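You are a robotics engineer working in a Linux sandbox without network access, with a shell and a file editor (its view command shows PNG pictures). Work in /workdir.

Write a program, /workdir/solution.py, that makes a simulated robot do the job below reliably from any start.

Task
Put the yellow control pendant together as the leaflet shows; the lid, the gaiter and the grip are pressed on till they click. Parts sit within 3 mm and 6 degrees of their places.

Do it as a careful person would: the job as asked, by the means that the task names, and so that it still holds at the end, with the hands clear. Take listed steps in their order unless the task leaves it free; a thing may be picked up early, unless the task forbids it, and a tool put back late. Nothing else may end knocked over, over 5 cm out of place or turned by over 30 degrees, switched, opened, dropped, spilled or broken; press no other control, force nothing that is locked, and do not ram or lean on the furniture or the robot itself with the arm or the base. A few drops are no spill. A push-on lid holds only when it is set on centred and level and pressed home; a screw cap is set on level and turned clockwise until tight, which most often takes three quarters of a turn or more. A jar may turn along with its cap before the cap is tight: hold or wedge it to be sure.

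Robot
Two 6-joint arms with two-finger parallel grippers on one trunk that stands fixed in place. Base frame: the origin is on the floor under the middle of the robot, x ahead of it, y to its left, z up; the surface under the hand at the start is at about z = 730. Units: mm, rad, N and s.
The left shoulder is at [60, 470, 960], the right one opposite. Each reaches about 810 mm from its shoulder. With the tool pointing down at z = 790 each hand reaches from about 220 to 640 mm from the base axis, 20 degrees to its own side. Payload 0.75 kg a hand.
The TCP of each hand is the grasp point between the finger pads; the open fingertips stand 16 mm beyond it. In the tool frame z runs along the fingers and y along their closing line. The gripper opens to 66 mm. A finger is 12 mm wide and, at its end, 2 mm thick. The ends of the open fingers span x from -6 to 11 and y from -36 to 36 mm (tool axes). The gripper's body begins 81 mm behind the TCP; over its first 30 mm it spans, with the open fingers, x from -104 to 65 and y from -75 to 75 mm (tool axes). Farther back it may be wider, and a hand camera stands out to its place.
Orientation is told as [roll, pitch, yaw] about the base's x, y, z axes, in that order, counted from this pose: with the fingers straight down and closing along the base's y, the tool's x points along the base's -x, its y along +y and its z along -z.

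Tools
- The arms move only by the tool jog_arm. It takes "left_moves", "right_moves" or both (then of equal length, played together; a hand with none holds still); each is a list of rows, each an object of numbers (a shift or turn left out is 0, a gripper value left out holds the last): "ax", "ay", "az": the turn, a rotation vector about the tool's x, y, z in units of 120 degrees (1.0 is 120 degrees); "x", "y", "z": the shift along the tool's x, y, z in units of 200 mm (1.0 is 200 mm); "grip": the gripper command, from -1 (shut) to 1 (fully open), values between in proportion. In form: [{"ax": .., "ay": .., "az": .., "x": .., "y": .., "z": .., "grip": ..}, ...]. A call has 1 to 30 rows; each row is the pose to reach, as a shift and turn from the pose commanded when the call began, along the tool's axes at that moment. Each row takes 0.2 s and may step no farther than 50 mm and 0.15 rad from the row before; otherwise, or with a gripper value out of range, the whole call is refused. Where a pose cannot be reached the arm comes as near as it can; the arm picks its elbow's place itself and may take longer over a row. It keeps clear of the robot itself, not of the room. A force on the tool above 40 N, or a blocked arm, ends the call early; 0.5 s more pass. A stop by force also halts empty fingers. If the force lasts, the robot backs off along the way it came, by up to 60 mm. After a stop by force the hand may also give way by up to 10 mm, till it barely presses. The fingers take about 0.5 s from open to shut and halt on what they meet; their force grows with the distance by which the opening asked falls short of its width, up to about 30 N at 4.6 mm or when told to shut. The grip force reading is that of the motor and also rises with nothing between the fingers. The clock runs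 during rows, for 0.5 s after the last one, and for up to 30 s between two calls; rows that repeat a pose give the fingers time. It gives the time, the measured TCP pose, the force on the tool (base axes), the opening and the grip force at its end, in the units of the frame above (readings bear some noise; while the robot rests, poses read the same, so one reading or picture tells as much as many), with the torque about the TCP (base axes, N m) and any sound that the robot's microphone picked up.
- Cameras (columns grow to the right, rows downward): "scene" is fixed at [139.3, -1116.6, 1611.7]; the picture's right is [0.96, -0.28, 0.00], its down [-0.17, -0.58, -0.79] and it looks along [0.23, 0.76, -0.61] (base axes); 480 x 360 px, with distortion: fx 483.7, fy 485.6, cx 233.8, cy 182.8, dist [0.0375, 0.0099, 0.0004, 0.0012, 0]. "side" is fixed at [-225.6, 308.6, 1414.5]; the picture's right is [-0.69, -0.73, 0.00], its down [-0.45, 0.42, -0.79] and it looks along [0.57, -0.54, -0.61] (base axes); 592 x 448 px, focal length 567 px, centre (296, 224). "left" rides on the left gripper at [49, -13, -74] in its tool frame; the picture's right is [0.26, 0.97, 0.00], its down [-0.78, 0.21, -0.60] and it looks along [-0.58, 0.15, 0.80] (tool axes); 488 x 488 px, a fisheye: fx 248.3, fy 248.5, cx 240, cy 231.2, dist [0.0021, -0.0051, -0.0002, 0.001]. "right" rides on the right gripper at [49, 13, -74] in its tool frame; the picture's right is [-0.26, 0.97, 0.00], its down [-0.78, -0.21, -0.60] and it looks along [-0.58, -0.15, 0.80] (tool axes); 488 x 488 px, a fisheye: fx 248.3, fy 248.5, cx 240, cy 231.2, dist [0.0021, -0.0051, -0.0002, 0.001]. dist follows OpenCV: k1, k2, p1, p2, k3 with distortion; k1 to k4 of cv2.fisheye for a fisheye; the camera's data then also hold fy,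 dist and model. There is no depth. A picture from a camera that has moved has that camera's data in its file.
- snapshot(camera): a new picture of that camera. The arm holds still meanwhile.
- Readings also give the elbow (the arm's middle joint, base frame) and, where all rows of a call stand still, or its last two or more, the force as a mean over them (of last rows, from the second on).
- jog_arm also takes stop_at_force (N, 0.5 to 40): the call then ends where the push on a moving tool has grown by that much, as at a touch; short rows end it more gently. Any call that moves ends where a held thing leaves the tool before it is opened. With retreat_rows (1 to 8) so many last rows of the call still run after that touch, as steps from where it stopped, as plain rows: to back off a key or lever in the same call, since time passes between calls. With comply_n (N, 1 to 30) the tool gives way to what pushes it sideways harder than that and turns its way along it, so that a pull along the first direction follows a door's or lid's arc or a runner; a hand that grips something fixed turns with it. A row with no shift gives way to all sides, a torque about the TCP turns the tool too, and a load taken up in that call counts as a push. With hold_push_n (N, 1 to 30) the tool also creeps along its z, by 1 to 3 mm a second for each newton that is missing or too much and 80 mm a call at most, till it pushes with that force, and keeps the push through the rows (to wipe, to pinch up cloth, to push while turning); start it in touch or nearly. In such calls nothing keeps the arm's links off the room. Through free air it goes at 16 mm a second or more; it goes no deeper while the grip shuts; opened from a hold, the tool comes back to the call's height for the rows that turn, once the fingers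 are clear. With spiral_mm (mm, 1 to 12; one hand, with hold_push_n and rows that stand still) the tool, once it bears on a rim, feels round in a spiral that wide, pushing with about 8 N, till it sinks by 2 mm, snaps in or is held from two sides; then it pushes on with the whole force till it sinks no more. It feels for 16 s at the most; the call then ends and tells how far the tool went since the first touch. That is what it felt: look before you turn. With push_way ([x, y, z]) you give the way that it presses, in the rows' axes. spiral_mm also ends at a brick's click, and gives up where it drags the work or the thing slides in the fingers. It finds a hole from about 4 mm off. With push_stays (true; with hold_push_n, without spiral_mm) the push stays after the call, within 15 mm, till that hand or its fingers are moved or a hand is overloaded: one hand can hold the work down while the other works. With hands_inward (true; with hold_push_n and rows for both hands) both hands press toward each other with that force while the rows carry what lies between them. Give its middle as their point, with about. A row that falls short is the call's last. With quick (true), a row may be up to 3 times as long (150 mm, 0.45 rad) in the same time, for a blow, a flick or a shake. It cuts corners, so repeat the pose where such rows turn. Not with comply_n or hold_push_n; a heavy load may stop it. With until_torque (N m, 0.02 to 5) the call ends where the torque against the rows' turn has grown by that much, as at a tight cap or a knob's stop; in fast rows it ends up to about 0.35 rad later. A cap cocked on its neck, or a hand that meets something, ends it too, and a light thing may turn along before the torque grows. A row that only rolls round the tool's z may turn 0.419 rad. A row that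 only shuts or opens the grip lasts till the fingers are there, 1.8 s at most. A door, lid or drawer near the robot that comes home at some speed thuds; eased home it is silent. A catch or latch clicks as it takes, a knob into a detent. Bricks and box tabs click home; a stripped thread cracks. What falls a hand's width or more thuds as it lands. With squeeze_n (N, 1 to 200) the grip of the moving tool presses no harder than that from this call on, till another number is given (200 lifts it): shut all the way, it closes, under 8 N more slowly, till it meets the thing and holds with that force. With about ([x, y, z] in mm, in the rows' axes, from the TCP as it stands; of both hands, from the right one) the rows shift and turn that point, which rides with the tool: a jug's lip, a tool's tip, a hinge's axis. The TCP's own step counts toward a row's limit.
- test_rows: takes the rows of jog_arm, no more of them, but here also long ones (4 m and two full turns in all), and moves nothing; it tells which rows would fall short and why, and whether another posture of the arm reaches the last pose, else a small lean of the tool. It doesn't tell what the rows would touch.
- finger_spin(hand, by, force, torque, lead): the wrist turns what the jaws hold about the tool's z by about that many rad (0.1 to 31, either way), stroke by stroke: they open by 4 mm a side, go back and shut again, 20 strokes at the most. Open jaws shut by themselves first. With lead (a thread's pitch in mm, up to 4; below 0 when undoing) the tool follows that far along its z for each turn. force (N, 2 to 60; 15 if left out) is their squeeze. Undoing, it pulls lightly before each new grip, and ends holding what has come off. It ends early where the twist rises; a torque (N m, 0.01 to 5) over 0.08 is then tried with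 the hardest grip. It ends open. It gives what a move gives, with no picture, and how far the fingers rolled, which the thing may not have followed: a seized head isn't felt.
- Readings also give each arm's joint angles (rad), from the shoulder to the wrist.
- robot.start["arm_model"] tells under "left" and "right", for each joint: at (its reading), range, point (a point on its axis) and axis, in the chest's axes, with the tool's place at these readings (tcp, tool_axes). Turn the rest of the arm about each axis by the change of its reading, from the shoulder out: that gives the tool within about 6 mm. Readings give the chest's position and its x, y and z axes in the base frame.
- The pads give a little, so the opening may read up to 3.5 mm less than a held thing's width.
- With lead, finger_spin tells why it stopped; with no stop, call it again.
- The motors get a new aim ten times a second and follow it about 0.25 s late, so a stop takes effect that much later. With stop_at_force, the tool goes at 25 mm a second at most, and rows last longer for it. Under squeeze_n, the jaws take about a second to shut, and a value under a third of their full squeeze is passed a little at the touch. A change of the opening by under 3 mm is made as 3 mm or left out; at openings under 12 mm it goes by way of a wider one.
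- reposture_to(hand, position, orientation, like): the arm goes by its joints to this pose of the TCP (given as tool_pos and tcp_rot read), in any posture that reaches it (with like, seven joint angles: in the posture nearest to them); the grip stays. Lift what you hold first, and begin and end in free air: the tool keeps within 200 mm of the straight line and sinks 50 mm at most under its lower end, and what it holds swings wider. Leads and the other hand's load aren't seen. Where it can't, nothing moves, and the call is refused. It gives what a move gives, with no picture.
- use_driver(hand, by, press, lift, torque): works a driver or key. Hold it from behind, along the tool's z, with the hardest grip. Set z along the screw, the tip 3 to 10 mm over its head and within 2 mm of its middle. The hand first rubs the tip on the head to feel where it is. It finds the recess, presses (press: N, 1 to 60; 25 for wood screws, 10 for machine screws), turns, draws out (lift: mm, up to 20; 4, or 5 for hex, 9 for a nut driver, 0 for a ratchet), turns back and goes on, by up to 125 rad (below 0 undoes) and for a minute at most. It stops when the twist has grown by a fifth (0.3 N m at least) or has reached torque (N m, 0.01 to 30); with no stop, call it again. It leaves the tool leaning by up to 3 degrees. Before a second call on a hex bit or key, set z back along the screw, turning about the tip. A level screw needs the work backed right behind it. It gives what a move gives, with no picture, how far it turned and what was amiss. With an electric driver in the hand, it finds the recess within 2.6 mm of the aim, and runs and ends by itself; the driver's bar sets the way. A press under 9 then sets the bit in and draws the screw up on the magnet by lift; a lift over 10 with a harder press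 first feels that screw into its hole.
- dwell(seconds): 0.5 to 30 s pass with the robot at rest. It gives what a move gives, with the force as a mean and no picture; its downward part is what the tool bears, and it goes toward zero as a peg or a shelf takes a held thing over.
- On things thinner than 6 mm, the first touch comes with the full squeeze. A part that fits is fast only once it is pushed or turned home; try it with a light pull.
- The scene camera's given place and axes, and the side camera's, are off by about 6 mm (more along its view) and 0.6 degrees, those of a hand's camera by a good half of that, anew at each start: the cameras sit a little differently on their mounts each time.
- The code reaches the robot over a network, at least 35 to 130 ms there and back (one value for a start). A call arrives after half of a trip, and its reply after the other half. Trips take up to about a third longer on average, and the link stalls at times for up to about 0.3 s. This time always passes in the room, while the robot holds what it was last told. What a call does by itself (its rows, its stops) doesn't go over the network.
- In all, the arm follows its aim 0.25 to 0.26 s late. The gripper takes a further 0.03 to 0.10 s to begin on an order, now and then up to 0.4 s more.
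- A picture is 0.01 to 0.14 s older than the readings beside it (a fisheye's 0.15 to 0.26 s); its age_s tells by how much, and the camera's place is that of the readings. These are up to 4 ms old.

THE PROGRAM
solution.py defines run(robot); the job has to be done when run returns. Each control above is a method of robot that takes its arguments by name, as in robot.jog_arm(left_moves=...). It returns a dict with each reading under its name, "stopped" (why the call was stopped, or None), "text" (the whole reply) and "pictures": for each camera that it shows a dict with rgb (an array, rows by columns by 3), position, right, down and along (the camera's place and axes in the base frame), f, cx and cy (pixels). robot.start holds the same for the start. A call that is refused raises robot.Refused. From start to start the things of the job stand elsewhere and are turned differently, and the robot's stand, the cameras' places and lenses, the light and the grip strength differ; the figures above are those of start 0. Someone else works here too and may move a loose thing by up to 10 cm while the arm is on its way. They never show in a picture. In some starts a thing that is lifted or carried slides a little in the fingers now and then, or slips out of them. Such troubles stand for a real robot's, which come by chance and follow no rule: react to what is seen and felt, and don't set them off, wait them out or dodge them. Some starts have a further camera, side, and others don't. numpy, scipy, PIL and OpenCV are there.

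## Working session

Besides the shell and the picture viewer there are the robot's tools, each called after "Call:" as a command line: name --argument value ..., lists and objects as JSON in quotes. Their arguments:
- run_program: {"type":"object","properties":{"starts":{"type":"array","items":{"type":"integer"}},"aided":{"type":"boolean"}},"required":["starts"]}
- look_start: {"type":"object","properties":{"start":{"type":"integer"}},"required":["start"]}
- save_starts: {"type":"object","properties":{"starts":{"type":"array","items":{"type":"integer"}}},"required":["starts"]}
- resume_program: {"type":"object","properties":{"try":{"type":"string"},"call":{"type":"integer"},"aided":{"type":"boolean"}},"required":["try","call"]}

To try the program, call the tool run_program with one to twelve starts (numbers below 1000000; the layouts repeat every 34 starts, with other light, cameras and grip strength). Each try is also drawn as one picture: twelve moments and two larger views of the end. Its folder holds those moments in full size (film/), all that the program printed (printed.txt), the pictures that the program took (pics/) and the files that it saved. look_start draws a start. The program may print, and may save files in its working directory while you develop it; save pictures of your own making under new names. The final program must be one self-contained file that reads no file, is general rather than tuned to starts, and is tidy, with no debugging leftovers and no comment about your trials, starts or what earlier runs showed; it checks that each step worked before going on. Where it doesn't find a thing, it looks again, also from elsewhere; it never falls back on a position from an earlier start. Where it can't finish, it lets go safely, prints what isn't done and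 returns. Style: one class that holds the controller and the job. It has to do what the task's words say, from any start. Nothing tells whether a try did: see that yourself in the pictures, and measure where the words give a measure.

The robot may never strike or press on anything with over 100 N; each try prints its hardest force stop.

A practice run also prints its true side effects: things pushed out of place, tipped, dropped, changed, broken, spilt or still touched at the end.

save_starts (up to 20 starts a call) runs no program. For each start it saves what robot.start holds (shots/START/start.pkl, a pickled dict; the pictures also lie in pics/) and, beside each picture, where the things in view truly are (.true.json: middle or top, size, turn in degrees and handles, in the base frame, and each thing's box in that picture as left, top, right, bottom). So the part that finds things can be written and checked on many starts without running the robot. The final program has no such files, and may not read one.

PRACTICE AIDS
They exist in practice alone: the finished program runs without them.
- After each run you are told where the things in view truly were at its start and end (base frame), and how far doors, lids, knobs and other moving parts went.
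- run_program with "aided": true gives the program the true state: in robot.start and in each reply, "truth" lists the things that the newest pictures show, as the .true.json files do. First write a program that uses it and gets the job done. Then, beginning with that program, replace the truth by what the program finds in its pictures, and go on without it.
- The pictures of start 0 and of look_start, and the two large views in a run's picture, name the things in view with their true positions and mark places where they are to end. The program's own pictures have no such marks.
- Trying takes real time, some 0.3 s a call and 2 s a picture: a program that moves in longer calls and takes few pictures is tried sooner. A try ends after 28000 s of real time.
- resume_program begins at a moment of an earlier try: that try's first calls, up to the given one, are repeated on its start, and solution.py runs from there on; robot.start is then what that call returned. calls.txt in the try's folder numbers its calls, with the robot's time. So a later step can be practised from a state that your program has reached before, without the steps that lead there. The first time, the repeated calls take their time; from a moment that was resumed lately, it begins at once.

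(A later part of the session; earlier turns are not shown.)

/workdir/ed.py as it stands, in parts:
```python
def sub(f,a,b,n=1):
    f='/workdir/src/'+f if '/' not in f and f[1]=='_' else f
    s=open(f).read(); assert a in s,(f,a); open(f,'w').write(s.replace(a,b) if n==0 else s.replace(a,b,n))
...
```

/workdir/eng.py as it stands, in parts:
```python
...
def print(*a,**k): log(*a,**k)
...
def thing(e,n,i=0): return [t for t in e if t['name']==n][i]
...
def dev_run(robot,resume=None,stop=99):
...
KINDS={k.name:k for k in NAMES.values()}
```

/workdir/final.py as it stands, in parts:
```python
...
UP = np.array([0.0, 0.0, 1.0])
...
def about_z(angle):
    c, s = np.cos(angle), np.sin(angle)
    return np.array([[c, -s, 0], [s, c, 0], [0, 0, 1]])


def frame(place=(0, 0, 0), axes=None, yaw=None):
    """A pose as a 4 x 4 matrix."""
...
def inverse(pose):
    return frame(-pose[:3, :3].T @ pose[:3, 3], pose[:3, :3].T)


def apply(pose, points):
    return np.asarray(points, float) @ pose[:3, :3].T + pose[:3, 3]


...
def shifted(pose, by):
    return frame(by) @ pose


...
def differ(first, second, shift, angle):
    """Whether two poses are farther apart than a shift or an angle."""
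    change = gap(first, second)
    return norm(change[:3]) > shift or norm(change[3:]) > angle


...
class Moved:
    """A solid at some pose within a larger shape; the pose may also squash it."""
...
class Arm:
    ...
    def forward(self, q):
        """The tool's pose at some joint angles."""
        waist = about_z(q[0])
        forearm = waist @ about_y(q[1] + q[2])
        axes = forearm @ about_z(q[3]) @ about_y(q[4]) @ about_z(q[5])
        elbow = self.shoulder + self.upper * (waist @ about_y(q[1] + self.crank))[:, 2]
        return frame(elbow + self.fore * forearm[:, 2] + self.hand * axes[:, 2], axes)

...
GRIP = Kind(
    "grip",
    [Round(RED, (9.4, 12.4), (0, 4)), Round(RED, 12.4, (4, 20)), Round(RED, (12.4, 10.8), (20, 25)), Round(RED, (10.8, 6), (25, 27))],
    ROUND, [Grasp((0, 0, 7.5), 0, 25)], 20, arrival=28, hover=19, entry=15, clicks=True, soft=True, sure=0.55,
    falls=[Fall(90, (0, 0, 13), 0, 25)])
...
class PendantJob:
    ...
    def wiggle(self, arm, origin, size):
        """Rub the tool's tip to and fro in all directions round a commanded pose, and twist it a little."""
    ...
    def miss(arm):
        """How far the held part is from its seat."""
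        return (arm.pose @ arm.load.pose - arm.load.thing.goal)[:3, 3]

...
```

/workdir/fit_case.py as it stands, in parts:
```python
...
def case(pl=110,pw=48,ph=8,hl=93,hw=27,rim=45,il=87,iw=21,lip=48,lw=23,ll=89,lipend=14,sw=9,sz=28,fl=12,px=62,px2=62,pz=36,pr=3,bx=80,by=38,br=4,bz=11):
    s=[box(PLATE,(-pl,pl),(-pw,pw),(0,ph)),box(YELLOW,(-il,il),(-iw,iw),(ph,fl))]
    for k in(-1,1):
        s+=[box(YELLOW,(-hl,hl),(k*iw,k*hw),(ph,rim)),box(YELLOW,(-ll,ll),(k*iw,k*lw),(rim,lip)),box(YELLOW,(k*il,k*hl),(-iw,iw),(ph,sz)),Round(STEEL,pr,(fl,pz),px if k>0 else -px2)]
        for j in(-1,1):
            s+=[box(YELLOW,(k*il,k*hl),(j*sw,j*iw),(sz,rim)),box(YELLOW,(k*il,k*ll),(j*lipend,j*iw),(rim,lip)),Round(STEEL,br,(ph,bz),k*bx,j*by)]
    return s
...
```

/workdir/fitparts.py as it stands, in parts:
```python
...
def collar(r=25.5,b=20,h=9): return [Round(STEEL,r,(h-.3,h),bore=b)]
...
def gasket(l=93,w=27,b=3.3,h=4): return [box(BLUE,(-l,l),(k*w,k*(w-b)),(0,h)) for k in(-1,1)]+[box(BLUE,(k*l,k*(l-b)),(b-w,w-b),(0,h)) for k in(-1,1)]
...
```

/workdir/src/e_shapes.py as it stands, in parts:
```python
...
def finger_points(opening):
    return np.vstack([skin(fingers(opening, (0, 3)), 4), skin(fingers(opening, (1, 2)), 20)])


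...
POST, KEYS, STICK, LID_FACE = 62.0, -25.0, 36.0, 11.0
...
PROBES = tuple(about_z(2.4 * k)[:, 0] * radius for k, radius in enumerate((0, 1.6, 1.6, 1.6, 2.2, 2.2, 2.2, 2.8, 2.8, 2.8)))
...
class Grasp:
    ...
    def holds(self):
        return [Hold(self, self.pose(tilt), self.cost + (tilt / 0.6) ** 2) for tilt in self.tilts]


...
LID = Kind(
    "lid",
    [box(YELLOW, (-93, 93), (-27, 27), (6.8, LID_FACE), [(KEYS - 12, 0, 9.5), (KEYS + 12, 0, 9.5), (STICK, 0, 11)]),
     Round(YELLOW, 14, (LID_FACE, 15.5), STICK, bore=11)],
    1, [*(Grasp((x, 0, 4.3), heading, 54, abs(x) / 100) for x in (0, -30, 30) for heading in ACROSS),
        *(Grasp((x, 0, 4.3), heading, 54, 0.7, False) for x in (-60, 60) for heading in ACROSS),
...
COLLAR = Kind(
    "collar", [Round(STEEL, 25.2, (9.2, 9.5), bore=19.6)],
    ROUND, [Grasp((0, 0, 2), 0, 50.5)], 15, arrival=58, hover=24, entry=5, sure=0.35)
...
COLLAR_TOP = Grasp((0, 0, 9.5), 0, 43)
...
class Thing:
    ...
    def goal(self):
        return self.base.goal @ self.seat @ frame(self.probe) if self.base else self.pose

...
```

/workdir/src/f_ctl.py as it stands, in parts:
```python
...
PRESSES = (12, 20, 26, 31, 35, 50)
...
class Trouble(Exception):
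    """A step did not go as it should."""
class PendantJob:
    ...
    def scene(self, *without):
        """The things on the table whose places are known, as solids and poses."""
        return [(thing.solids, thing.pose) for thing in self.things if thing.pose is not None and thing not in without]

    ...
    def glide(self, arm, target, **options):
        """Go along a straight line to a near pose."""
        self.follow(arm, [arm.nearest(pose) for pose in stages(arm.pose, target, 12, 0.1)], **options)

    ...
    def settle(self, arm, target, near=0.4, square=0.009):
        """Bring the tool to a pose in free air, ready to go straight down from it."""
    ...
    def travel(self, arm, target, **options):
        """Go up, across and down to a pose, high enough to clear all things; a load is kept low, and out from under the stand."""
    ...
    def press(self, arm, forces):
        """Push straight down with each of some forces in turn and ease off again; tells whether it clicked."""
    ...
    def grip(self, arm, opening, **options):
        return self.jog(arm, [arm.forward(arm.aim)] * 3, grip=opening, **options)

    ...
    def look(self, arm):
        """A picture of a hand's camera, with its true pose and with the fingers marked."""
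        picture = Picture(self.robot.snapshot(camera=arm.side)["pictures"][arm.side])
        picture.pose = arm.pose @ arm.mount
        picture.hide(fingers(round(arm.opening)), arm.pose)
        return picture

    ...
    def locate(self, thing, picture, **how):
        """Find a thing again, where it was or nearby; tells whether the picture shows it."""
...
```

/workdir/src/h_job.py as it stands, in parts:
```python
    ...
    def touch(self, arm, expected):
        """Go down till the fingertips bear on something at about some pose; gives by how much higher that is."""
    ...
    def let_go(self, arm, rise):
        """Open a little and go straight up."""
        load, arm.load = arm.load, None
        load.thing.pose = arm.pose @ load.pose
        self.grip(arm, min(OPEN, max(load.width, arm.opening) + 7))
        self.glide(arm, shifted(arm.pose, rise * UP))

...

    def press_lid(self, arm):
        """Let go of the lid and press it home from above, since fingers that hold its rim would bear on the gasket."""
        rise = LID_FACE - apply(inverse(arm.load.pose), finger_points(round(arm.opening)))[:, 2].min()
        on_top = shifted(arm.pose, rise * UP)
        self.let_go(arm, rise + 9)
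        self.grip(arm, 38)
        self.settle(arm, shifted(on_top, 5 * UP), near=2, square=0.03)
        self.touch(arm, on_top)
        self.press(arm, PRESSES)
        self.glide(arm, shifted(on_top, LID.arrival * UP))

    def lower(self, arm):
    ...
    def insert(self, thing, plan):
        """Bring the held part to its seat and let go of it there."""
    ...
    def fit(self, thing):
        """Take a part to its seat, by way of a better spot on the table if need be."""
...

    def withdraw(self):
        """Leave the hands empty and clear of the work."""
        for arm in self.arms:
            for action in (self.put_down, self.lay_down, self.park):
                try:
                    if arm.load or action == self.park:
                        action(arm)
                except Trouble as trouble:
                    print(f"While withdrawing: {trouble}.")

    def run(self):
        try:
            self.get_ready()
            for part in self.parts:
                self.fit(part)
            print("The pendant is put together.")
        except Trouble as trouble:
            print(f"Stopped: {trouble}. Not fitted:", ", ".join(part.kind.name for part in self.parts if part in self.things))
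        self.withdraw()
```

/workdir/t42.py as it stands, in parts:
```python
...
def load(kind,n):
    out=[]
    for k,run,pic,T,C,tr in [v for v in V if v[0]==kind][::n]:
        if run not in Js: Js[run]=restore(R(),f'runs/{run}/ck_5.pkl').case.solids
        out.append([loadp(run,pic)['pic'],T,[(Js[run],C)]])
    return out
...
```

```bash
cd /workdir; sed -n 262,298p src/f_ctl.py; cat src/d_arm.py; cat eng.py; cat dev_solution.py; cat build.py; diff -r src src_b060 | head -120
```

```text
        for farther, extra in product((0, 30), sorted(np.arange(-0.7, 0.85, 0.1), key=abs)):
            axes = outward @ about_y(-extra) @ about_z(side) @ about_y(-tilt) @ about_z(roll - side) @ TOOL_DOWN
            tool = frame(point - axes @ (arm.mount[:3, 3] + (distance + farther) * SIGHT), axes)
            open_sight = off_stand(np.linspace(apply(tool, arm.mount[:3, 3]), point)) > min(20, point[0] - STAND_FRONT - 1)
            if open_sight and arm.spare(tool) > 5 and arm.room(arm.solve(tool)) > 0.01 and self.room_at(arm, tool, scene) > 19:
                self.make_way(arm)
                self.travel(arm, tool)
                return self.look(arm)
        return None

    def sweep(self, spots, roll):
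        """Pictures of some places on the table, each taken by the nearer hand if it can."""
        pictures = []
        for x, y in spots:
            point = np.array([x, y, TABLE_HEIGHT])
            for arm in sorted(self.arms, key=lambda arm: norm(point - arm.shoulder)):
                picture = self.view(arm, point, 290, roll=roll - bearing(arm.shoulder, point) / 2)
                if picture:
                    pictures.append(picture)
                    break
        return pictures

    def refit(self, thing, pictures, pose, spread=None, reaches=NEAR):
        """How well a thing's edges agree with pictures at best, near some pose, and the pose at which they do."""
        prior = information_in(pose, spread or thing.kind.spread, pose[:3, 3])
        pose, agreement, _ = fit_shape(pictures, thing.solids, pose, prior, self.surroundings(thing), reaches)
        return agreement, pose

    def support(self, thing, pictures, pose):
        """How well some pictures agree with a thing's pose, when each may be a little off on its own."""
        return np.mean([self.refit(thing, picture, pose, SEATED, NEAR[2:])[0] for picture in pictures])

    def guesses(self, thing, pictures, area, fallen=False):
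        """Poses within an area at which pictures show a thing's colours; a fallen one may lie in any way and on other things."""
        kind, stances = thing.kind, [frame(UP * height) for height in thing.kind.rests]
        if fallen:
            stances = [shifted(stance, height * UP) for height in (0, 20, 45)


# ---------------------------------------------------------------- arms

JOINT_LIMITS = np.array([(-2.9, 2.9), (-1.7, 1.208), (0.48, 2.85), (-2.55, 2.55), (0.25, 2.13), (-2.92, 2.92)])
MOUNT_SPREAD = np.array([3, 3, 3, 0.008, 0.008, 0.008])
OFFSET_SPREAD = 0.03
WRIST_REACH = 599.0


class Arm:
    """What is known of one arm: its links, its readings, their errors and the seat of its camera."""

    def __init__(self, side, start):
        model = start["arm_model"][side]
        shoulder, elbow, wrist = np.array(model["point"])[[1, 3, 5]]
        self.side, self.shoulder = side, shoulder + start["chest position"]
        self.upper, self.fore, self.hand = norm(elbow - shoulder), norm(wrist - elbow), norm(model["tcp"] - wrist)
        self.crank = np.arcsin(np.cross(UP, unit(elbow - shoulder)) @ model["axis"][1]) - model["at"][1]
        self.offsets, self.sightings, self.load = np.zeros(6), [], None
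        self.read(start)
        self.aim = self.reading + self.sag(self.reading)
        self.mount = inverse(self.forward(self.reading)) @ Picture(start["pictures"][side]).pose
        self.finger_sighting = inverse(self.mount), np.diag(1 / MOUNT_SPREAD)
        self.elbow_way = 1

    def read(self, reply):
        axes = Rotation.from_euler("xyz", reply[self.side + "_tcp_rot"]).as_matrix() @ TOOL_DOWN
        self.reading = self.solve(frame(reply[self.side + "_tool_pos"], axes))
        self.opening = reply[self.side + "_grip_width"]
        self.force = np.array(reply.get(self.side + "_mean force", reply[self.side + "_ft_force"]))

    @property
    def angles(self):
        return self.reading + self.error(self.reading)

    @property
    def pose(self):
        return self.forward(self.angles)

    def forward(self, q):
        """The tool's pose at some joint angles."""
        waist = about_z(q[0])
        forearm = waist @ about_y(q[1] + q[2])
        axes = forearm @ about_z(q[3]) @ about_y(q[4]) @ about_z(q[5])
        elbow = self.shoulder + self.upper * (waist @ about_y(q[1] + self.crank))[:, 2]
        return frame(elbow + self.fore * forearm[:, 2] + self.hand * axes[:, 2], axes)

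    def solve(self, pose):
        """The joint angles of a pose; out of reach they are those of the stretched arm."""
        x, y, z = pose[:3, 3] - self.hand * pose[:3, 2] - self.shoulder
        cosine = (x * x + y * y + z * z - self.upper ** 2 - self.fore ** 2) / (2 * self.upper * self.fore)
        bend = np.arccos(min(1, max(-1, cosine)))
        rise = np.arctan2(self.fore * np.sin(bend), self.upper + self.fore * np.cos(bend))
        arm = np.arctan2(y, x), np.arctan2(np.hypot(x, y), z) - rise - self.crank, bend + self.crank
        wrist = (about_z(arm[0]) @ about_y(arm[1] + arm[2])).T @ pose[:3, :3]
        return np.array([*arm, np.arctan2(wrist[1, 2], wrist[0, 2]), np.arccos(min(1, max(-1, wrist[2, 2]))),
                         np.arctan2(wrist[2, 1], -wrist[2, 0])])

    def room(self, q):
        """How far the nearest joint is from the end of its range."""
        reading = q - self.offsets
        return float(min((reading - JOINT_LIMITS[:, 0]).min(), (JOINT_LIMITS[:, 1] - reading).min()))

    def spare(self, pose):
        """How much farther out than a pose the arm could reach."""
        x, y, z = apply(pose, [0, 0, -self.hand]) - self.shoulder
        return float(np.sqrt(max(WRIST_REACH ** 2 - z * z, 0)) - np.hypot(x, y))

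    def nearest(self, pose, inward=0.0):
        """The joint angles of a pose, drawn toward the shoulder as far as it is out of reach, or farther."""
        way = unit((apply(pose, [0, 0, -self.hand]) - self.shoulder) * [1, 1, 0])
        return self.solve(shifted(pose, way * min(self.spare(pose), -inward)))

    def rates(self, q):
        """How the tool's point moves with each joint."""
        place = self.forward(q)[:3, 3]
        return np.stack([(self.forward(q + 1e-4 * e)[:3, 3] - place) / 1e-4 for e in np.eye(6)], 1)

    def wrist(self, q):
        return apply(self.forward(q), [0, 0, -self.hand])

    def rocked(self, pose, shift, twist):
        """A pose whose tip is shifted by rocking the wrist, and turned about the upright."""
        rock = np.cross(pose[:3, 2], shift) / self.hand
        return frame(pose[:3, 3] + shift, turn([*rock[:2], twist]) @ pose[:3, :3])

    def stretch(self, q):
        """The level distance from the shoulder to the wrist."""
        return self.upper * np.sin(q[1] + self.crank) + self.fore * np.sin(q[1] + q[2])

    def error(self, q):
        """By how much the joints truly stand beyond their readings; the shoulder bends as the arm stretches."""
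        return self.offsets + [0, 2.5e-5 * (self.stretch(q) - 500), 0, 0, 0, 0]

    def sag(self, q):
        """By how much the joints' aims must lead them to bear the arm's weight."""
        return np.array([0, -4.3e-5 * self.stretch(q), -0.009, 0, 0, 0])

    def play(self, q):
        """By how much the joints' aims must lead them to overcome friction."""
        return np.array([0.003, 2.5e-5 * self.stretch(q), 0.008, 0.0035, 0.0035, 0.0035])

    def misfits(self, change, case):
        """How badly the sightings agree with a change to the offsets and the camera's seat."""
        mount, (seen, sure) = self.mount @ step(change[6:]), self.finger_sighting
        misses = [(self.offsets + change[:6]) / OFFSET_SPREAD, sure @ gap(seen, inverse(mount))]
        for reading, seen, sure in self.sightings:
            camera = self.forward(reading + self.error(reading) + change[:6]) @ mount
            misses.append(sure @ gap(seen, inverse(camera) @ case))
        return np.concatenate(misses)
import glob,time
_src=''.join(open(_f).read() for _f in sorted(glob.glob('/workdir/src/*.py')))
import os,linecache
_fn='/workdir/_all.py'; linecache.cache[_fn]=(len(_src),None,_src.splitlines(True),_fn)
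exec(compile(_src,_fn,'exec'))
np.set_printoptions(precision=2,suppress=True,linewidth=200)
def _fmt(a):
    if isinstance(a,(float,np.floating)): return '%.3g'%a if abs(a)<10 else '%.1f'%a
    return str(a)
import builtins
LOG=[None]
def tolog():
    LOG[0]=open('log.txt','w',buffering=1)
def log(*a,**k): builtins.print(*a,file=LOG[0],**k)
def print(*a,**k): log(*a,**k)
PendantJob.note=lambda self,*a: log('[%s]'%getattr(self,'reply',{}).get('time',0),*map(_fmt,a))
import dv,pickle
def wrap(angle, period=2*np.pi): return (angle+period/2)%period-period/2
def levelled(pose): return frame(pose[:3,3],yaw=heading(pose))
def draw(pic,items,s=2,scene=(),gam=0.8,box=None):
    im=np.clip(255*(dv.up(pic.rgb,s).clip(0,255)/255.)**gam,0,255).astype(np.uint8)
    for k,(sol,T) in enumerate(items):
        o=Outline(pic,sol,T,[x for j,x in enumerate(items) if j!=k]+list(scene))
        if not len(o.points): continue
        o.search(T,1.5); m=o.misses(T)
        for u,mm,w in zip(o.pixels,m,o.quality):
            cv2.circle(im,(int(round(((u[0]+.5)*s-.5)*8)),int(round(((u[1]+.5)*s-.5)*8))),7,(0,255,0) if abs(mm)<0.8 and w>0.3 else (255,0,255),-1,cv2.LINE_AA,3)
    if box is not None: im=im[box[1]*s:box[3]*s,box[0]*s:box[2]*s]
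    return im[::-1,::-1] if pic.fisheye else im
def tpose(t): return frame([t['centre'][0],t['centre'][1],t['foot_top_z'][0]],yaw=np.radians(t['yaw']))
def thing(e,n,i=0): return [t for t in e if t['name']==n][i]
def simple_mask(pic):
    d=(pic.rgb.max(2)<62).astype(np.uint8)
    d=cv2.morphologyEx(d,cv2.MORPH_OPEN,np.ones((5,5)))
    n,l=cv2.connectedComponents(d); m=(l==l[2,2])|(l==l[485,2])|(l==l[485,485])|(l==l[2,485])
    return cv2.dilate(m.astype(np.uint8),np.ones((5,5)))
def multifit(model,par,free,views,rounds=(4,3,2,1.5,1.5),spread=(5,5,5,.1,.1,.1),verbose=True):
    """views: list of [pic,pose,scene]; fits the poses and the model's free dims."""
    par=dict(par)
    for reach in rounds:
        sol=model(**par); H=np.zeros((len(free),)*2); g=np.zeros(len(free)); ag=[]
        for v in views:
            pic,T,scene=v[:3]
            T,a,inf=fit_shape(pic,sol,T,spread,scene,reaches=(reach,)); v[1]=T; ag.append(a)
            if not free: continue
            o=Outline(pic,sol,T,scene)
            if len(o.points)<8: continue
            ow=o.search(T,reach); m=o.misses(T)
            w=ow/(1+(m/max(.5,reach/4))**2)**2
            J=np.stack([(o.misses(T@step(n))-m)/n.sum() for n in np.diag([.02]*3+[2e-4]*3)],1)
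            eye=apply(inverse(T),pic.pose[:3,3]); K=[]
            from scipy.spatial import cKDTree
            def allp(sl):
                out=[]
                for s0,s1 in zip(sol,sl):
                    e=s1.edges(eye,0.1); out+= [x[0] for x in e]
                return np.vstack(out)
            P0=allp(sol); t0=cKDTree(P0); q0=P0[t0.query(o.points)[1]]
            def pr(P): return np.sum(pic.project(apply(T,P))*o.across,1)
            for f in free:
                p2=dict(par); p2[f]+=0.25; P1=allp(model(**p2)); q1=P1[cKDTree(P1).query(q0)[1]]
                K.append((pr(q1)-pr(q0))/0.25)
            K=np.array(K).T; K[np.abs(K)<0.15]=0
            A=J.T@(w[:,None]*J)+np.diag(np.array(spread,float)**-2.)*.8; B=J.T@(w[:,None]*K)
            H+=K.T@(w[:,None]*K)-B.T@np.linalg.solve(A,B); g+=K.T@(w*m)-B.T@np.linalg.solve(A,J.T@(w*m))
        if free:
            d=-np.linalg.solve(H+np.eye(len(free))*1,g); sd=np.sqrt(np.diag(np.linalg.inv(H+np.eye(len(free))*1)))
            for f,x in zip(free,d): par[f]+=float(np.clip(x,-1.5,1.5))
        if verbose: print(reach,'agree %.2f'%np.mean(ag),{f:round(par[f],2) for f in free})
    if free and verbose: print('sd',dict(zip(free,sd.round(2).tolist())))
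    return par
def aspic(d):
    p=Picture.__new__(Picture); p.__dict__=dict(d); p.rgb=p.rgb.astype(np.float32); return p
def gam(im,g=.75,top=255.): return np.clip(255*(np.clip(im,0,255)/top)**g,0,255).astype(np.uint8)
def crop(p,P,half,size=300,img=None,s=1):
    u=p.project(np.array(P,float)); r=max(8,half*p.focal[0]/norm(P-p.pose[:3,3]))
    k=size/(2*r); M=np.array([[-k,0,size/2+k*u[0]],[0,-k,size/2+k*u[1]]])
    return cv2.warpAffine(gam(p.rgb),M,(size,size),flags=cv2.INTER_CUBIC),M
def show(p,items,P,half,size=300,scene=()):
    im,M=crop(p,P,half,size)
    for k,(sol,T) in enumerate(items):
        o=Outline(p,sol,T,[x for j,x in enumerate(items) if j!=k]+list(scene),spacing=2)
        if not len(o.points): continue
        o.search(T,1.5); m=o.misses(T)
        for u,mm,w in zip(o.pixels@M[:,:2].T+M[:,2],m,o.quality):
            cv2.circle(im,(int(u[0]*8),int(u[1]*8)),8,(0,255,0) if abs(mm)<0.8 and w>0.3 else (255,0,255),-1,cv2.LINE_AA,3)
    return im
NAMES={'slot grommet':GROMMET,'damper ring':DAMPER,'joystick board':BOARD,'rubber keypad':KEYPAD,'lid gasket':GASKET,'pendant lid':LID,'stick gaiter':GAITER,'clamp collar':COLLAR,'stick grip':GRIP,'pendant case':CASE,'wooden board rest':REST,'pendant leaflet':LEAFLET}
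def fill(J,tr):
    for t in tr:
        if t['name'] in NAMES:
            for th in J.things:
                if th.kind is NAMES[t['name']] and th.pose is None: th.pose=tpose(t); break
class Spy:
    """counts calls, prints sounds, stops and truth changes"""
    def __init__(s,robot,n=0): s.robot=robot; s.start=robot.start; s.Refused=robot.Refused; s.n=n; s.pics=0; s.last={}; s.truth=robot.start.get('truth')
    def __getattr__(s,name):
        f=getattr(s.robot,name)
        def g(**k):
            s.n+=1; r=f(**k)
            if r.get('stopped'): print('   STOP',s.n,r['stopped'])
            for l in r.get('text','').splitlines():
                if re.search('sound|click|thud|heard|microph',l,re.I): print('   SOUND',s.n,l[:200])
            for h in ('left','right'):
                w=r.get(h+'_grip_width')
                if w is not None and name=='jog_arm' and 'grip' not in (k.get(h+'_moves') or [{}])[0] and abs(w-s.last.get(h,w))>.3: print('   WIDTH',s.n,h,s.last[h],'->',w,r[h+'_grasp_force'],'t',r['time'])
                if w is not None: s.last[h]=w
            if name=='snapshot':
                s.pics+=1
                if r.get('truth'): s.truth=r['truth']
            return r
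        return g
import re
def true_seats(J,names=None):
    tr=J.robot.truth
    if not tr: return
    try: J.robot.case=tpose(thing(tr,'pendant case'))
    except Exception: pass
    for t in tr:
        if t['name'] in NAMES and NAMES[t['name']].grasps and (names is None or NAMES[t['name']] in names):
            print('   TRUE',t['name'],apply(inverse(J.robot.case),t['centre']),'yaw',wrap(t['yaw']-np.degrees(heading(J.robot.case)),360),'tilt',t['tilt'],t['foot_top_z'])
def checkpoint(J,name):
    r=J.robot; J.robot=None
    for t in J.things: t.kind=t.kind.name
    pickle.dump((J,r.n),open(f'ck_{name}.pkl','wb')); KINDS={k.name:k for k in NAMES.values()}
    for t in J.things: t.kind=KINDS[t.kind]
    J.robot=r; print('CHECKPOINT',name,'call',r.n)
def restore(robot,f):
    J,n=pickle.load(open(f,'rb')); KINDS={k.name:k for k in NAMES.values()}
    for t in J.things: t.kind=KINDS[t.kind]
    J.robot=Spy(robot,n); return J
_fit=fit_shape; _count=[0]
def overlays(on=True):
    def fit(picture,solids,guess,spread,scene=(),*a,**k):
        r=_fit(picture,solids,guess,spread,scene,*a,**k)
        if picture.fisheye:
            P=apply(r[0],np.mean([s.middle for s in solids],0)); half=max(22,1.15*max(norm(apply(r[0],s.middle)-P)+s.radius*.8 for s in solids))
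            im=show(picture,[(solids,r[0])],P,min(half,norm(P-picture.pose[:3,3])*.85),330,scene); _count[0]+=1
            cv2.putText(im,'%d: %.2f'%(_count[0],r[1]),(4,16),0,.5,(255,255,255),1); dv.save('f%03d.jpg'%_count[0],im); print('  fit#%d'%_count[0],end=' ')
        return r
    globals()['fit_shape']=fit if on else _fit

def axes(az,tilt,yaw): return about_z(az)@about_y(-tilt)@about_z(yaw-az)@TOOL_DOWN

def versus(J,th,pose=None):
    """truth beside an estimate (pose given) or in the case's frame"""
    tr=getattr(J.robot,'known',None)
    if not tr: return ''
    c=[t for k,t in tr.items() if NAMES.get(t['name']) is th.kind]
    if not c: return 'no truth'
    if pose is not None:
        P=apply(pose,[0,0,th.kind.height/2]); t=min(c,key=lambda t:norm(P-t['centre']))
        return 'err %s yaw %.0f tilt %d/%d'%(np.round(P-t['centre']),wrap(np.degrees(heading(pose))-t['yaw'],360/th.kind.symmetry if th.kind is not CASE else 360),np.degrees(lean(pose)),t['tilt'])
    C=[t for t in tr.values() if t['name']=='pendant case']
    if not C: return 'no case'
    C=tpose(C[0]); G=(inverse(J.case.pose)@th.goal)[:3,3]+[0,0,th.kind.height/2]
    t=min(c,key=lambda t:norm(apply(inverse(C),t['centre'])-G))
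    return 'TRUE %s yaw %.0f tilt %d at %s'%(np.round(apply(inverse(C),t['centre'])-G,1),wrap(t['yaw']-np.degrees(heading(C)),360/th.kind.symmetry),t['tilt'],t['centre'])
PendantJob.versus=versus
class Spy2(Spy):
    def __init__(s,robot,n=0):
        Spy.__init__(s,robot,n); s.known={}; s.learn(robot.start.get('truth'))
    def learn(s,tr):
        used=set()
        for t in sorted(tr or [],key=lambda t:min([norm(np.subtract(t['centre'],u['centre'])) for u in s.known.values() if u['name']==t['name']] or [0])):
            if t['name'] not in NAMES: continue
            keys=[k for k,u in s.known.items() if u['name']==t['name'] and k not in used]
            k=min(keys,key=lambda k:norm(np.subtract(t['centre'],s.known[k]['centre'])),default=None)
            twin=t['name'] in('slot grommet','damper ring') and sum(u['name']==t['name'] for u in s.known.values())<2
            if k is None or twin and norm(np.subtract(t['centre'],s.known[k]['centre']))>3: k=len(s.known)
            else:
                u=s.known[k]; J=getattr(s,'job',None); held=J and any(a.load and NAMES[t['name']] is a.load.thing.kind for a in J.arms)
                if not held and (norm(np.subtract(t['centre'],u['centre']))>2.5 or abs(t['tilt']-u['tilt'])>3): print('   MOVED',t['name'],u['centre'],u['yaw'],u['tilt'],'->',t['centre'],t['yaw'],t['tilt'])
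            s.known[k]=t; used.add(k)
    def __getattr__(s,name):
        if name in('job','known'): raise AttributeError(name)
        g=Spy.__getattr__(s,name)
        def h(**k):
            r=g(**k)
            if name=='snapshot':
                s.learn(r.get('truth')); print('   pic',s.pics,'call',s.n)
            return r
        return h
def checkpoint(J,name):
    r=J.robot; J.robot=None; reply=J.reply; J.reply={'time':reply['time']}; T=set(J.things+J.parts)
    for t in T: t.kind=t.kind.name
    pickle.dump((J,r.n,r.known),open(f'ck_{name}.pkl','wb')); KINDS={k.name:k for k in NAMES.values()}
    for t in T: t.kind=KINDS[t.kind]
    J.robot=r; J.reply=reply; print('CHECKPOINT',name,'call',r.n)
def restore(robot,f):
    J,n,known=pickle.load(open(f,'rb')); KINDS={k.name:k for k in NAMES.values()}
    for t in set(J.things+J.parts):
        t.lost_at=np.array([300,-30,730.]) if t.__dict__.get('lost_at') is None else t.lost_at; t.__dict__.setdefault('deeper',0.); t.__dict__.setdefault('proof',KINDS[t.kind].proof); t.__dict__.setdefault('snagged',False); t.kind=KINDS[t.kind]; t.holds=Thing(t.kind).holds
        if t is not J.case: t.solids=list(t.kind.solids)
    J.robot=Spy2(robot,n); J.robot.known=known; J.robot.job=J; return J
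def dev_run(robot,resume=None,stop=99):
    import traceback
    tolog()
    if resume: J=restore(robot,resume); J.get_ready=lambda:None
    else: J=PendantJob(Spy2(robot)); J.robot.job=J
    cls=PendantJob; fit=cls.fit; look=cls.look; K=[0]
    def fit2(s,th):
        if th not in s.things: return
        i=s.parts.index(th); g=s.__dict__.pop('get_ready',None); checkpoint(s,i)
        if i>=stop: raise Trouble('dev stop')
        print('=====',i,th.kind.name,'cpu %.0f'%time.process_time()); return fit(s,th)
    def look2(s,arm):
        p=look(s,arm); K[0]+=1
        d=dict(p.__dict__); d['rgb']=cv2.imencode('.png',p.rgb.astype(np.uint8))[1]; d['hidden']=np.packbits(p.hidden)
        pickle.dump(dict(pic=d,tool=arm.pose,side=arm.side,opening=arm.opening,load=arm.load and (arm.load.thing.kind.name,arm.load.pose),
             things=[(t.kind.name,t.pose) for t in s.things],placed=[(t.kind.name,t.goal) for t in s.parts if t not in s.things],truth=list(s.robot.known.values())),open('p%03d.pkl'%s.robot.pics,'wb'))
        return p
    cls.fit=fit2; cls.look=look2
    try: J.run()
    except Exception: print(traceback.format_exc()); builtins.print('CRASH',traceback.format_exc()[-300:])
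    L=open('log.txt').read().splitlines()
    builtins.print('\n'.join(l.split(' TRUE')[0][:100].replace('TROUBLE ','') for l in L if re.search('TROUBLE|Stopped|put together|withdrawing|RESULT FAIL',l) and 'test drop' not in l)[:420],'cpu %.0f'%time.process_time())
def loadp(run,i):
    d=sorted(glob.glob(f'/workdir/runs/{run}*'))[-1]; D=pickle.load(open(f'{d}/p{i:03d}.pkl','rb')); q=D['pic']
    q['rgb']=cv2.imdecode(q['rgb'],1); q['hidden']=np.unpackbits(q['hidden']).reshape(488,488); D['pic']=aspic(q); return D
KINDS={k.name:k for k in NAMES.values()}
import sys; sys.path.insert(0,'/workdir')
from eng import *
def run(robot): dev_run(robot)
# build.py : src/*.py -> final.py without the dev notes
import ast,glob,re,sys
src=''.join(open(f).read() for f in sorted(glob.glob('/workdir/src/*.py')))
out=[]
for l in src.splitlines():
    s=l.strip()
    if s.startswith('self.note(') or s.endswith('# dev'): continue
    out.append(l)
HEAD='''"""Puts the yellow control pendant together with two soft arms and their hand cameras.

The arms first learn their own errors from views of the case. Each part is then found by its colours and its edges, picked up,
seen again in the fingers, eased into its seat by feel, pressed home if it is one that clicks, and checked in a picture.
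"""
'''
txt=HEAD+'\n'.join(out)+'\n\n\ndef run(robot):\n    PendantJob(robot).run()\n'
ast.parse(txt); assert 'self.note' not in txt and 'versus' not in txt
open('/workdir/final.py','w').write(txt)
tree=ast.parse(txt)
names=[n.id for n in ast.walk(tree) if isinstance(n,ast.Name) and isinstance(n.ctx,ast.Load)]+[n.attr for n in ast.walk(tree) if isinstance(n,ast.Attribute) and isinstance(n.ctx,ast.Load)]
used=set(names)
for n in ast.walk(tree):
    if isinstance(n,(ast.FunctionDef,ast.ClassDef)) and n.name not in used and not n.name.startswith('__') and n.name!='run': print('unused def',n.name)
    if isinstance(n,ast.FunctionDef):
        loads={m.id for m in ast.walk(n) if isinstance(m,ast.Name) and isinstance(m.ctx,ast.Load)}
        for m in ast.walk(n):
            if isinstance(m,ast.Name) and isinstance(m.ctx,ast.Store) and m.id not in loads and m.id!='_': print('unused local',n.name,m.id)
        for a in n.args.args:
            if a.arg not in loads and a.arg!='self': print('unused arg',n.name,a.arg)
    if isinstance(n,ast.Attribute) and isinstance(n.ctx,ast.Store) and n.attr not in used: print('unused attr',n.attr)
    if isinstance(n,(ast.Import,ast.ImportFrom)):
        for a in n.names:
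            if (a.asname or a.name) not in used: print('unused import',a.name)
for n in tree.body:
    if isinstance(n,ast.Assign):
        for m in ast.walk(n):
            if isinstance(m,ast.Name) and isinstance(m.ctx,ast.Store) and m.id not in used: print('unused const',m.id)
L=txt.splitlines(); print(len(L),'lines; >130:',sum(len(l)>130 for l in L),'>140:',[i+1 for i,l in enumerate(L) if len(l)>140])
diff -r src/e_shapes.py src_b060/e_shapes.py
77,80d76
< # How widely a part that catches is rubbed about, try by try.
< RUBS = (1.8, 2.5, 3.5, 4.5, 5, 6, 6, 6)
< # Wide rubs on the stick would pull the gaiter loose, so the grip is tried at spots round its seat instead.
< PROBES = tuple(about_z(2.4 * k)[:, 0] * radius for k, radius in enumerate((0, 1.6, 1.6, 1.6, 2.2, 2.2, 2.2, 2.8, 2.8, 2.8)))
99,101d94
<     def holds(self):
<         return [Hold(self, self.pose(tilt), self.cost + (tilt / 0.6) ** 2) for tilt in self.tilts]
< 
128,129c121
<     Heights above its seat: it comes in at arrival, is lined up at hover, meets the work at entry, is led by the work
<     below guided and is let go at drop.
---
>     Heights above its seat: it comes in at arrival, is lined up at hover, meets the work at entry and is let go at drop.
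140d131
<     guided: float = 0.0
150,151d140
<     rubs: tuple = RUBS
<     probes: tuple = PROBES[:1] * 3
154d142
<         self.guided = self.guided or min(self.entry - 3, 20)
235c223
<     arrival=62, hover=55, entry=24, guided=3, clicks=True, sure=0.5, falls=[Fall(115.7, (0, 0, 2), 0, 44)])
---
>     arrival=62, hover=55, entry=24, clicks=True, sure=0.5, falls=[Fall(115.7, (0, 0, 2), 0, 44)])
239,240d226
< # Where the fingertips stand to press the gaiter and the lid down by way of the collar.
< COLLAR_TOP = Grasp((0, 0, 9.5), 0, 43)
244,245c230,231
<     ROUND, [Grasp((0, 0, 7.5), 0, 25)], 20, arrival=28, hover=19, entry=15, guided=8, clicks=True, soft=True, sure=0.55,
<     falls=[Fall(90, (0, 0, 13), 0, 25)], rubs=(1.8, 2), probes=PROBES)
---
>     ROUND, [Grasp((0, 0, 7.5), 0, 25)], 20, arrival=28, hover=19, entry=15, clicks=True, soft=True, sure=0.55,
>     falls=[Fall(90, (0, 0, 13), 0, 25)])
259c245
<         self.holds, self.probe = [hold for grasp in kind.grasps for hold in grasp.holds()], PROBES[0]
---
>         self.holds = [Hold(grasp, grasp.pose(tilt), grasp.cost + (tilt / 0.6) ** 2) for grasp in kind.grasps for tilt in grasp.tilts]
275c261
<         return self.base.goal @ self.seat @ frame(self.probe) if self.base else self.pose
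---
>         return self.base.goal @ self.seat if self.base else self.pose
diff -r src/f_ctl.py src_b060/f_ctl.py
12a13,14
> # How widely a part that catches is rubbed about, try by try.
> RUBS = (1.8, 2.5, 3.5, 4.5, 5, 6, 6, 6)
46c48
<         self.surprise, self.catches = None, 0
---
>         self.surprise = None
89d90
<                 self.catches += 1 if self.clicked else -1
diff -r src/h_job.py src_b060/h_job.py
213c213,214
<         if self.miss(arm)[2] < kind.guided or arm.force @ unit(off) > min(4, kind.squeeze / 2):
---
>         guided = self.miss(arm)[2] < (3 if kind is GAITER else min(kind.entry - 3, 20))
>         if guided or arm.force @ unit(off) > min(4, kind.squeeze / 2):
236c237
<             if rubs == len(kind.rubs) or arm.force[2] > 20 or differ(held, arm.load.pose, 4, 0.12):
---
>             if rubs == len(RUBS) or arm.force[2] > 20 or differ(held, arm.load.pose, 4, 0.12):
238c239
<             if not self.wiggle(arm, self.trimmed(arm, arm.forward(arm.aim)), min(kind.rubs[rubs], kind.squeeze * 0.6)):
---
>             if not self.wiggle(arm, self.trimmed(arm, arm.forward(arm.aim)), min(RUBS[rubs], kind.squeeze * 0.6)):
295,296c296
<         for probe in kind.probes:
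<             thing.probe = probe
---
>         for _ in range(3):
```

```bash
cd /workdir; grep -h "SOUND" runs/*/log.txt | sed 's/SOUND [0-9]* //' | sort | uniq -c | sort -rn | head; grep -l "pop" runs/*/log.txt; grep -n -B12 -A25 "pop" runs/051_start255/log.txt | cut -c1-220 | tail -70; ls runs | tail -5
```

```text
    295    heard: snap
     17    heard: thud
      3    heard: pop
runs/043_start213/log.txt
runs/047_start223/log.txt
runs/051_start255/log.txt
716-[1149.0] load 0.944 True [-0.01  0.07 -0.03 10.01 -0.27  0.31] 23.2
717-[1149.0] glance 0.788 [-0.03  0.25 -0.2   0.47  0.01 -0.62]
718-   WIDTH 643 right 23.2 -> 23.5 20.4 t 1155.5
719-[1155.5] wiggle 2 [-0.19  2.09 12.13] [-0.5 -0.4  3.7] 23.5
720-[1156.5] step 0.7 [-0.17  2.08 12.04] [0.9 1.7 6. ] 23.5 [ -5.74 -12.36  -6.51]
721-   pic 131 call 645
722-[1156.5] load 0.927 True [-0.   -0.02  0.04 -5.53 -0.02 -0.38] 23.5
723-[1156.5] glance 0.783 [-0.22 -0.41  0.2  -0.41  1.27  2.4 ]
724-[1163.1] wiggle 3 [-0.83  1.05 11.81] [-2.  -0.9  5. ] 23.5
725-   pic 132 call 647
726-[1163.1] load 0.945 True [ 0.01  0.03 -0.01  3.94 -0.12  0.05] 23.5
727-[1163.1] glance 0.797 [0.06 0.06 0.16 0.1  1.1  0.43]
728:   SOUND 648 heard: pop
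729-[1169.7] wiggle 4 [-2.37 -1.59  6.12] [-0.2 -0.1  0.2] 23.5
730-[1170.7] step 1.1 [-2.17 -1.59  6.12] [-0.6 -0.3  0.9] 23.5 [ 13.55 -21.95  -5.06]
731-[1171.7] step 1.1 [-1.85 -1.23  6.13] [ 0.1 -1.4  0.7] 23.5 [ 11.67 -19.93  -5.74]
732-[1172.7] step 1.1 [-0.99 -0.93  5.87] [0.1 0.4 1.3] 23.5 [  9.7  -15.94  -4.53]
733-[1173.6] step 1.1 [-1.21 -1.17  4.56] [-0.9 -1.3  0.5] 23.5 [ 11.65 -17.02  -6.  ]
734-[1174.6] step 1.1 [-0.79 -0.9   4.07] [-0.5 -0.3  0.7] 23.5 [  9.76 -15.02  -6.73]
735-[1175.6] step 1.1 [-0.83 -0.93  1.95] [-0.2 -0.7  2.1] 23.5 [ 11.59 -17.1   -6.2 ]
736-[1176.6] step 1.1 [-0.41 -0.66  1.47] [0.5 0.6 1.3] 23.5 [  9.59 -15.09  -4.94]
737-[1177.6] step 1.1 [-0.48 -0.33  1.39] [0.8 0.4 2. ] 23.5 [  9.55 -13.12  -5.06]
738-[1178.6] step 1.1 [-0.32 -0.65  0.36] [0.6 0.3 1.8] 23.5 [  9.68 -15.14  -7.03]
739-[1179.6] step 1.1 [-0.19 -0.41  0.08] [0.9 0.1 1.9] 23.5 [  9.54 -13.16  -5.15]
740-[1180.5] step 1.1 [ 0.44 -0.35 -0.1 ] [ 0.4 -0.6  3.6] 23.5 [  7.7  -11.15  -5.85]
741-[1183.3] press 12 [-1.47 -0.61 -0.9 ] [4.63 1.94 2.72] [ 0.  -0.4 15.8] 23.2
742-   SOUND 662 heard: snap
743-[1184.9] press 20 [-1.65 -0.82 -1.42] [6.67 3.91 2.75] [ 4.2  1.3 21.1] 23.2
744-[1186.3] eased [-1.67 -0.43 -1.32] [ 1.  -1.   4.2]
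745-   MOVED stick grip [539.0, -140.0, 846.0] 158.0 5 -> [543.0, -143.0, 832.0] 158.0 0
746-   pic 133 call 667
747-[1191.1] locate case 0.752 0.752 [ 0.16  0.4  -0.37 -0.41  2.8  -0.89]
748-[1191.1] SEAT grip 1 0.919 0.952 [-0.12  1.09 -0.48  8.11 -2.46  0.06] 1.1 TRUE [-0.7 -0.5  0.5] yaw -7 tilt 0 at [543.0, -143.0, 832.0]
749-The pendant is put together.
750-[1191.1] travel right [ 330. -330.  950.] 1 30.0
060_start390
060_start391
060_start392
060_start393
061_start391
```

```bash
cd /workdir; cat ed.py; python - <<'E'
from ed import *
sub('h_job.py','''    def press_lid(self, arm):
        """Let go of the lid and press it home from above, since fingers that hold its rim would bear on the gasket."""
        rise = LID_FACE - apply(inverse(arm.load.pose), finger_points(round(arm.opening)))[:, 2].min()
        on_top = shifted(arm.pose, rise * UP)
        self.let_go(arm, rise + 9)
        self.grip(arm, 38)
        self.settle(arm, shifted(on_top, 5 * UP), near=2, square=0.03)
        self.touch(arm, on_top)
        self.press(arm, PRESSES)
        self.glide(arm, shifted(on_top, LID.arrival * UP))
''','''    def press_on(self, arm, on_top):
        """Set the empty fingertips on a part, at about some pose of the tool, and press till it clicks."""
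        self.clicked = False
        self.settle(arm, shifted(on_top, 5 * UP), near=1.5, square=0.03)
        self.touch(arm, on_top)
        self.press(arm, PRESSES)
        self.glide(arm, shifted(on_top, LID.arrival * UP))

    def press_lid(self, arm):
        """Let go of the lid and press it home from above, since fingers that hold its rim would bear on the gasket."""
        rise = LID_FACE - apply(inverse(arm.load.pose), finger_points(round(arm.opening)))[:, 2].min()
        on_top = shifted(arm.pose, rise * UP)
        self.let_go(arm, rise + 9)
        self.grip(arm, 38)
        self.press_on(arm, on_top)
''')
sub('h_job.py','''    def withdraw(self):
''','''    def press_collar(self, collar):
        """Press on the collar, which bears on the gaiter and the lid."""
        arm = self.right
        ways = self.ways(arm, COLLAR.turns, shifted(collar.goal, 5 * UP), COLLAR_TOP.holds(), self.scene(), 65, (0,))
        if not ways:
            raise Trouble("the collar is out of reach")
        hold = min(ways, key=lambda hold: hold.cost + ways[hold][0])
        on_top = collar.goal @ ways[hold][1] @ hold.pose
        self.travel(arm, shifted(on_top, LID.arrival * UP), grip=COLLAR_TOP.width)
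        before = self.case.pose
        if self.locate(self.case, self.look(arm)) and not differ(before, self.case.pose, 8, 0.08):
            on_top = collar.goal @ ways[hold][1] @ hold.pose
            self.glide(arm, shifted(on_top, 12 * UP))
            self.press_on(arm, on_top)

    def make_fast(self):
        """See to it that as many catches hold as there are, since one may have been heard to pop open again."""
        catches = sum(part.kind.clicks for part in self.parts)
        for _ in range(3):
            if self.catches < catches:
                self.note('MAKE FAST', self.catches)
                self.press_collar(next(part for part in self.parts if part.kind is COLLAR))
        if self.catches < catches:
            raise Trouble("the gaiter or the lid has come loose again")

    def withdraw(self):
''')
sub('h_job.py','''                self.fit(part)
            print("The pendant is put together.")
        except Trouble as trouble:
            print(f"Stopped: {trouble}. Not fitted:", ", ".join(part.kind.name for part in self.parts if part in self.things))
''','''                self.fit(part)
            self.make_fast()
            print("The pendant is put together.")
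        except Trouble as trouble:
            loose = [part.kind.name for part in self.parts if part in self.things]
            print(f"Stopped: {trouble}." + f" Not fitted: {', '.join(loose)}." * bool(loose))
''')
E
python -c "import eng"; python - <<'E'
import sys; sys.path.insert(0,'/workdir')
import glob
from eng import *
# offline check of the plan for pressing the collar, on the checkpoints before the grip
class R: start=None; Refused=Exception
for f in sorted(glob.glob('/workdir/runs/05[146]*/ck_10.pkl')):
    J,n,known=pickle.load(open(f,'rb'))
    for t in set(J.things+J.parts):
        t.kind=KINDS[t.kind]; t.probe=PROBES[0]
    g=J.parts[-1]; J.case.solids += [Moved(solid, inverse(J.case.pose) @ g.goal) for solid in g.kind.solids]; J.things.remove(g)
    c=J.parts[-2]; t0=time.time()
    ways=J.ways(J.right,COLLAR.turns,shifted(c.goal,5*UP),COLLAR_TOP.holds(),J.scene(),65,(0,))
    if not ways: print(f,'NONE'); continue
    h=min(ways,key=lambda h:h.cost+ways[h][0]); T=c.goal@ways[h][1]@h.pose
    print(f[14:30],len(ways),'%.2f'%(h.cost+ways[h][0]),'tilt %.0f'%np.degrees(np.arccos(-T[2,2])),c.goal[:3,3],'%.1fs'%(time.time()-t0))
E
```

```text
def sub(f,a,b,n=1):
    f='/workdir/src/'+f if '/' not in f and f[1]=='_' else f
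    s=open(f).read(); assert a in s,(f,a); open(f,'w').write(s.replace(a,b) if n==0 else s.replace(a,b,n))
def between(f,a,b,new):
    f='/workdir/src/'+f; s=open(f).read(); i=s.index(a); j=s.index(b,i) if b else len(s); open(f,'w').write(s[:i]+new+s[j:])
051_start250/ck_ 15 0.04 tilt 0 [ 412.17 -198.38  787.47] 0.8s
051_start251/ck_ 15 0.11 tilt 10 [ 529.7  -140.06  786.46] 0.5s
051_start252/ck_ 15 0.04 tilt 0 [ 470.18 -194.32  786.81] 0.8s
051_start253/ck_ 15 0.04 tilt 0 [ 369.15 -236.04  786.99] 0.9s
051_start254/ck_ 15 0.04 tilt 1 [360.19 -37.34 786.49] 0.7s
051_start255/ck_ 15 0.11 tilt 10 [ 544.83 -139.01  786.67] 0.5s
051_start256/ck_ 15 0.04 tilt 0 [ 498.15 -144.43  786.48] 0.7s
051_start257/ck_ 15 0.04 tilt 0 [393.37 -77.08 786.79] 0.8s
051_start258/ck_ 15 0.04 tilt 1 [ 461.16 -155.55  786.9 ] 0.8s
051_start259/ck_ 15 0.05 tilt 0 [ 522.95 -151.21  785.66] 0.6s
051_start260/ck_ 15 0.04 tilt 0 [427.87 -90.37 785.13] 0.7s
051_start261/ck_ 15 0.04 tilt 0 [ 393.86 -132.69  786.71] 0.8s
054_start306/ck_ 15 0.04 tilt 0 [ 453.69 -243.49  786.87] 0.8s
054_start307/ck_ 15 0.04 tilt 0 [ 422.61 -175.3   786.65] 0.7s
054_start308/ck_ 15 0.07 tilt 0 [ 520.95 -145.76  785.96] 0.5s
054_start309/ck_ 15 0.04 tilt 0 [402.26 -94.54 786.44] 0.6s
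054_start310/ck_ 15 0.04 tilt 0 [434.59 -90.44 786.25] 0.6s
054_start312/ck_ 15 0.04 tilt 0 [ 430.76 -159.9   786.59] 0.8s
054_start321/ck_ 15 0.04 tilt 0 [ 366.45 -236.48  786.19] 0.9s
054_start325/ck_ 15 0.04 tilt 1 [394.92 -77.68 786.96] 0.7s
054_start334/ck_ 15 0.04 tilt 0 [ 427.57 -207.48  787.23] 0.9s
054_start355/ck_ 15 0.04 tilt 1 [ 367.36 -236.06  786.92] 0.9s
054_start368/ck_ 15 0.04 tilt 1 [ 371.55 -244.12  786.27] 0.9s
056_start317/ck_ 15 0.04 tilt 1 [ 457.08 -222.95  786.98] 0.8s
056_start318/ck_ 15 0.04 tilt 0 [ 413.21 -201.39  787.32] 0.9s
056_start319/ck_ 15 0.11 tilt 10 [ 531.92 -146.67  786.82] 0.5s
056_start320/ck_ 15 0.04 tilt 1 [ 470.92 -196.65  786.77] 0.8s
056_start322/ck_ 15 0.04 tilt 0 [389.81 -84.97 786.3 ] 0.6s
056_start323/ck_ 15 0.11 tilt 10 [ 545.55 -140.21  786.7 ] 0.4s
056_start324/ck_ 15 0.04 tilt 0 [ 497.02 -144.33  786.75] 0.5s
056_start326/ck_ 15 0.04 tilt 0 [ 464.08 -154.43  786.24] 0.6s
056_start328/ck_ 15 0.04 tilt 0 [425.38 -88.46 785.63] 0.6s
056_start329/ck_ 15 0.04 tilt 0 [ 393.89 -134.19  786.74] 0.7s
056_start330/ck_ 15 0.04 tilt 1 [ 520.88 -158.    786.54] 0.5s
```

```bash
cd /workdir; cat > poptest.py <<'E'
import sys; sys.path.insert(0,'/workdir')
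from eng import *
import eng, os
def run(robot):
    start=int(re.findall(r'start(\d+)',os.getcwd())[-1]) if 'start' in os.getcwd() else int(abs(robot.start['right_tool_pos'][0])*10)
    cls=PendantJob; ph=cls.press_home; ins=cls.insert
    if start in (376,391,255,388,396,401) or ('start' not in os.getcwd() and start%2):
        def press_home(s,arm):
            if arm.load.thing.kind is GRIP:
                for size in (5,6,7,8,9):
                    if s.catches<2: break
                    s.wiggle(arm,arm.forward(arm.aim),size); s.note('FORCED rub',size,s.catches,s.miss(arm),arm.force)
            return ph(s,arm)
        cls.press_home=press_home
    else:
        def insert(s,th,plan):
            if th.kind is GRIP and not getattr(th,'biased',0):
                th.biased=1; a=start*1.7; th.seat=th.seat@frame(2.8*about_z(a)[:,0]); s.note('FORCED bias',2.8*about_z(a)[:,0])
            return ins(s,th,plan)
        cls.insert=insert
    dev_run(robot)
E
cp poptest.py solution.py
```

```text
(no output)
```

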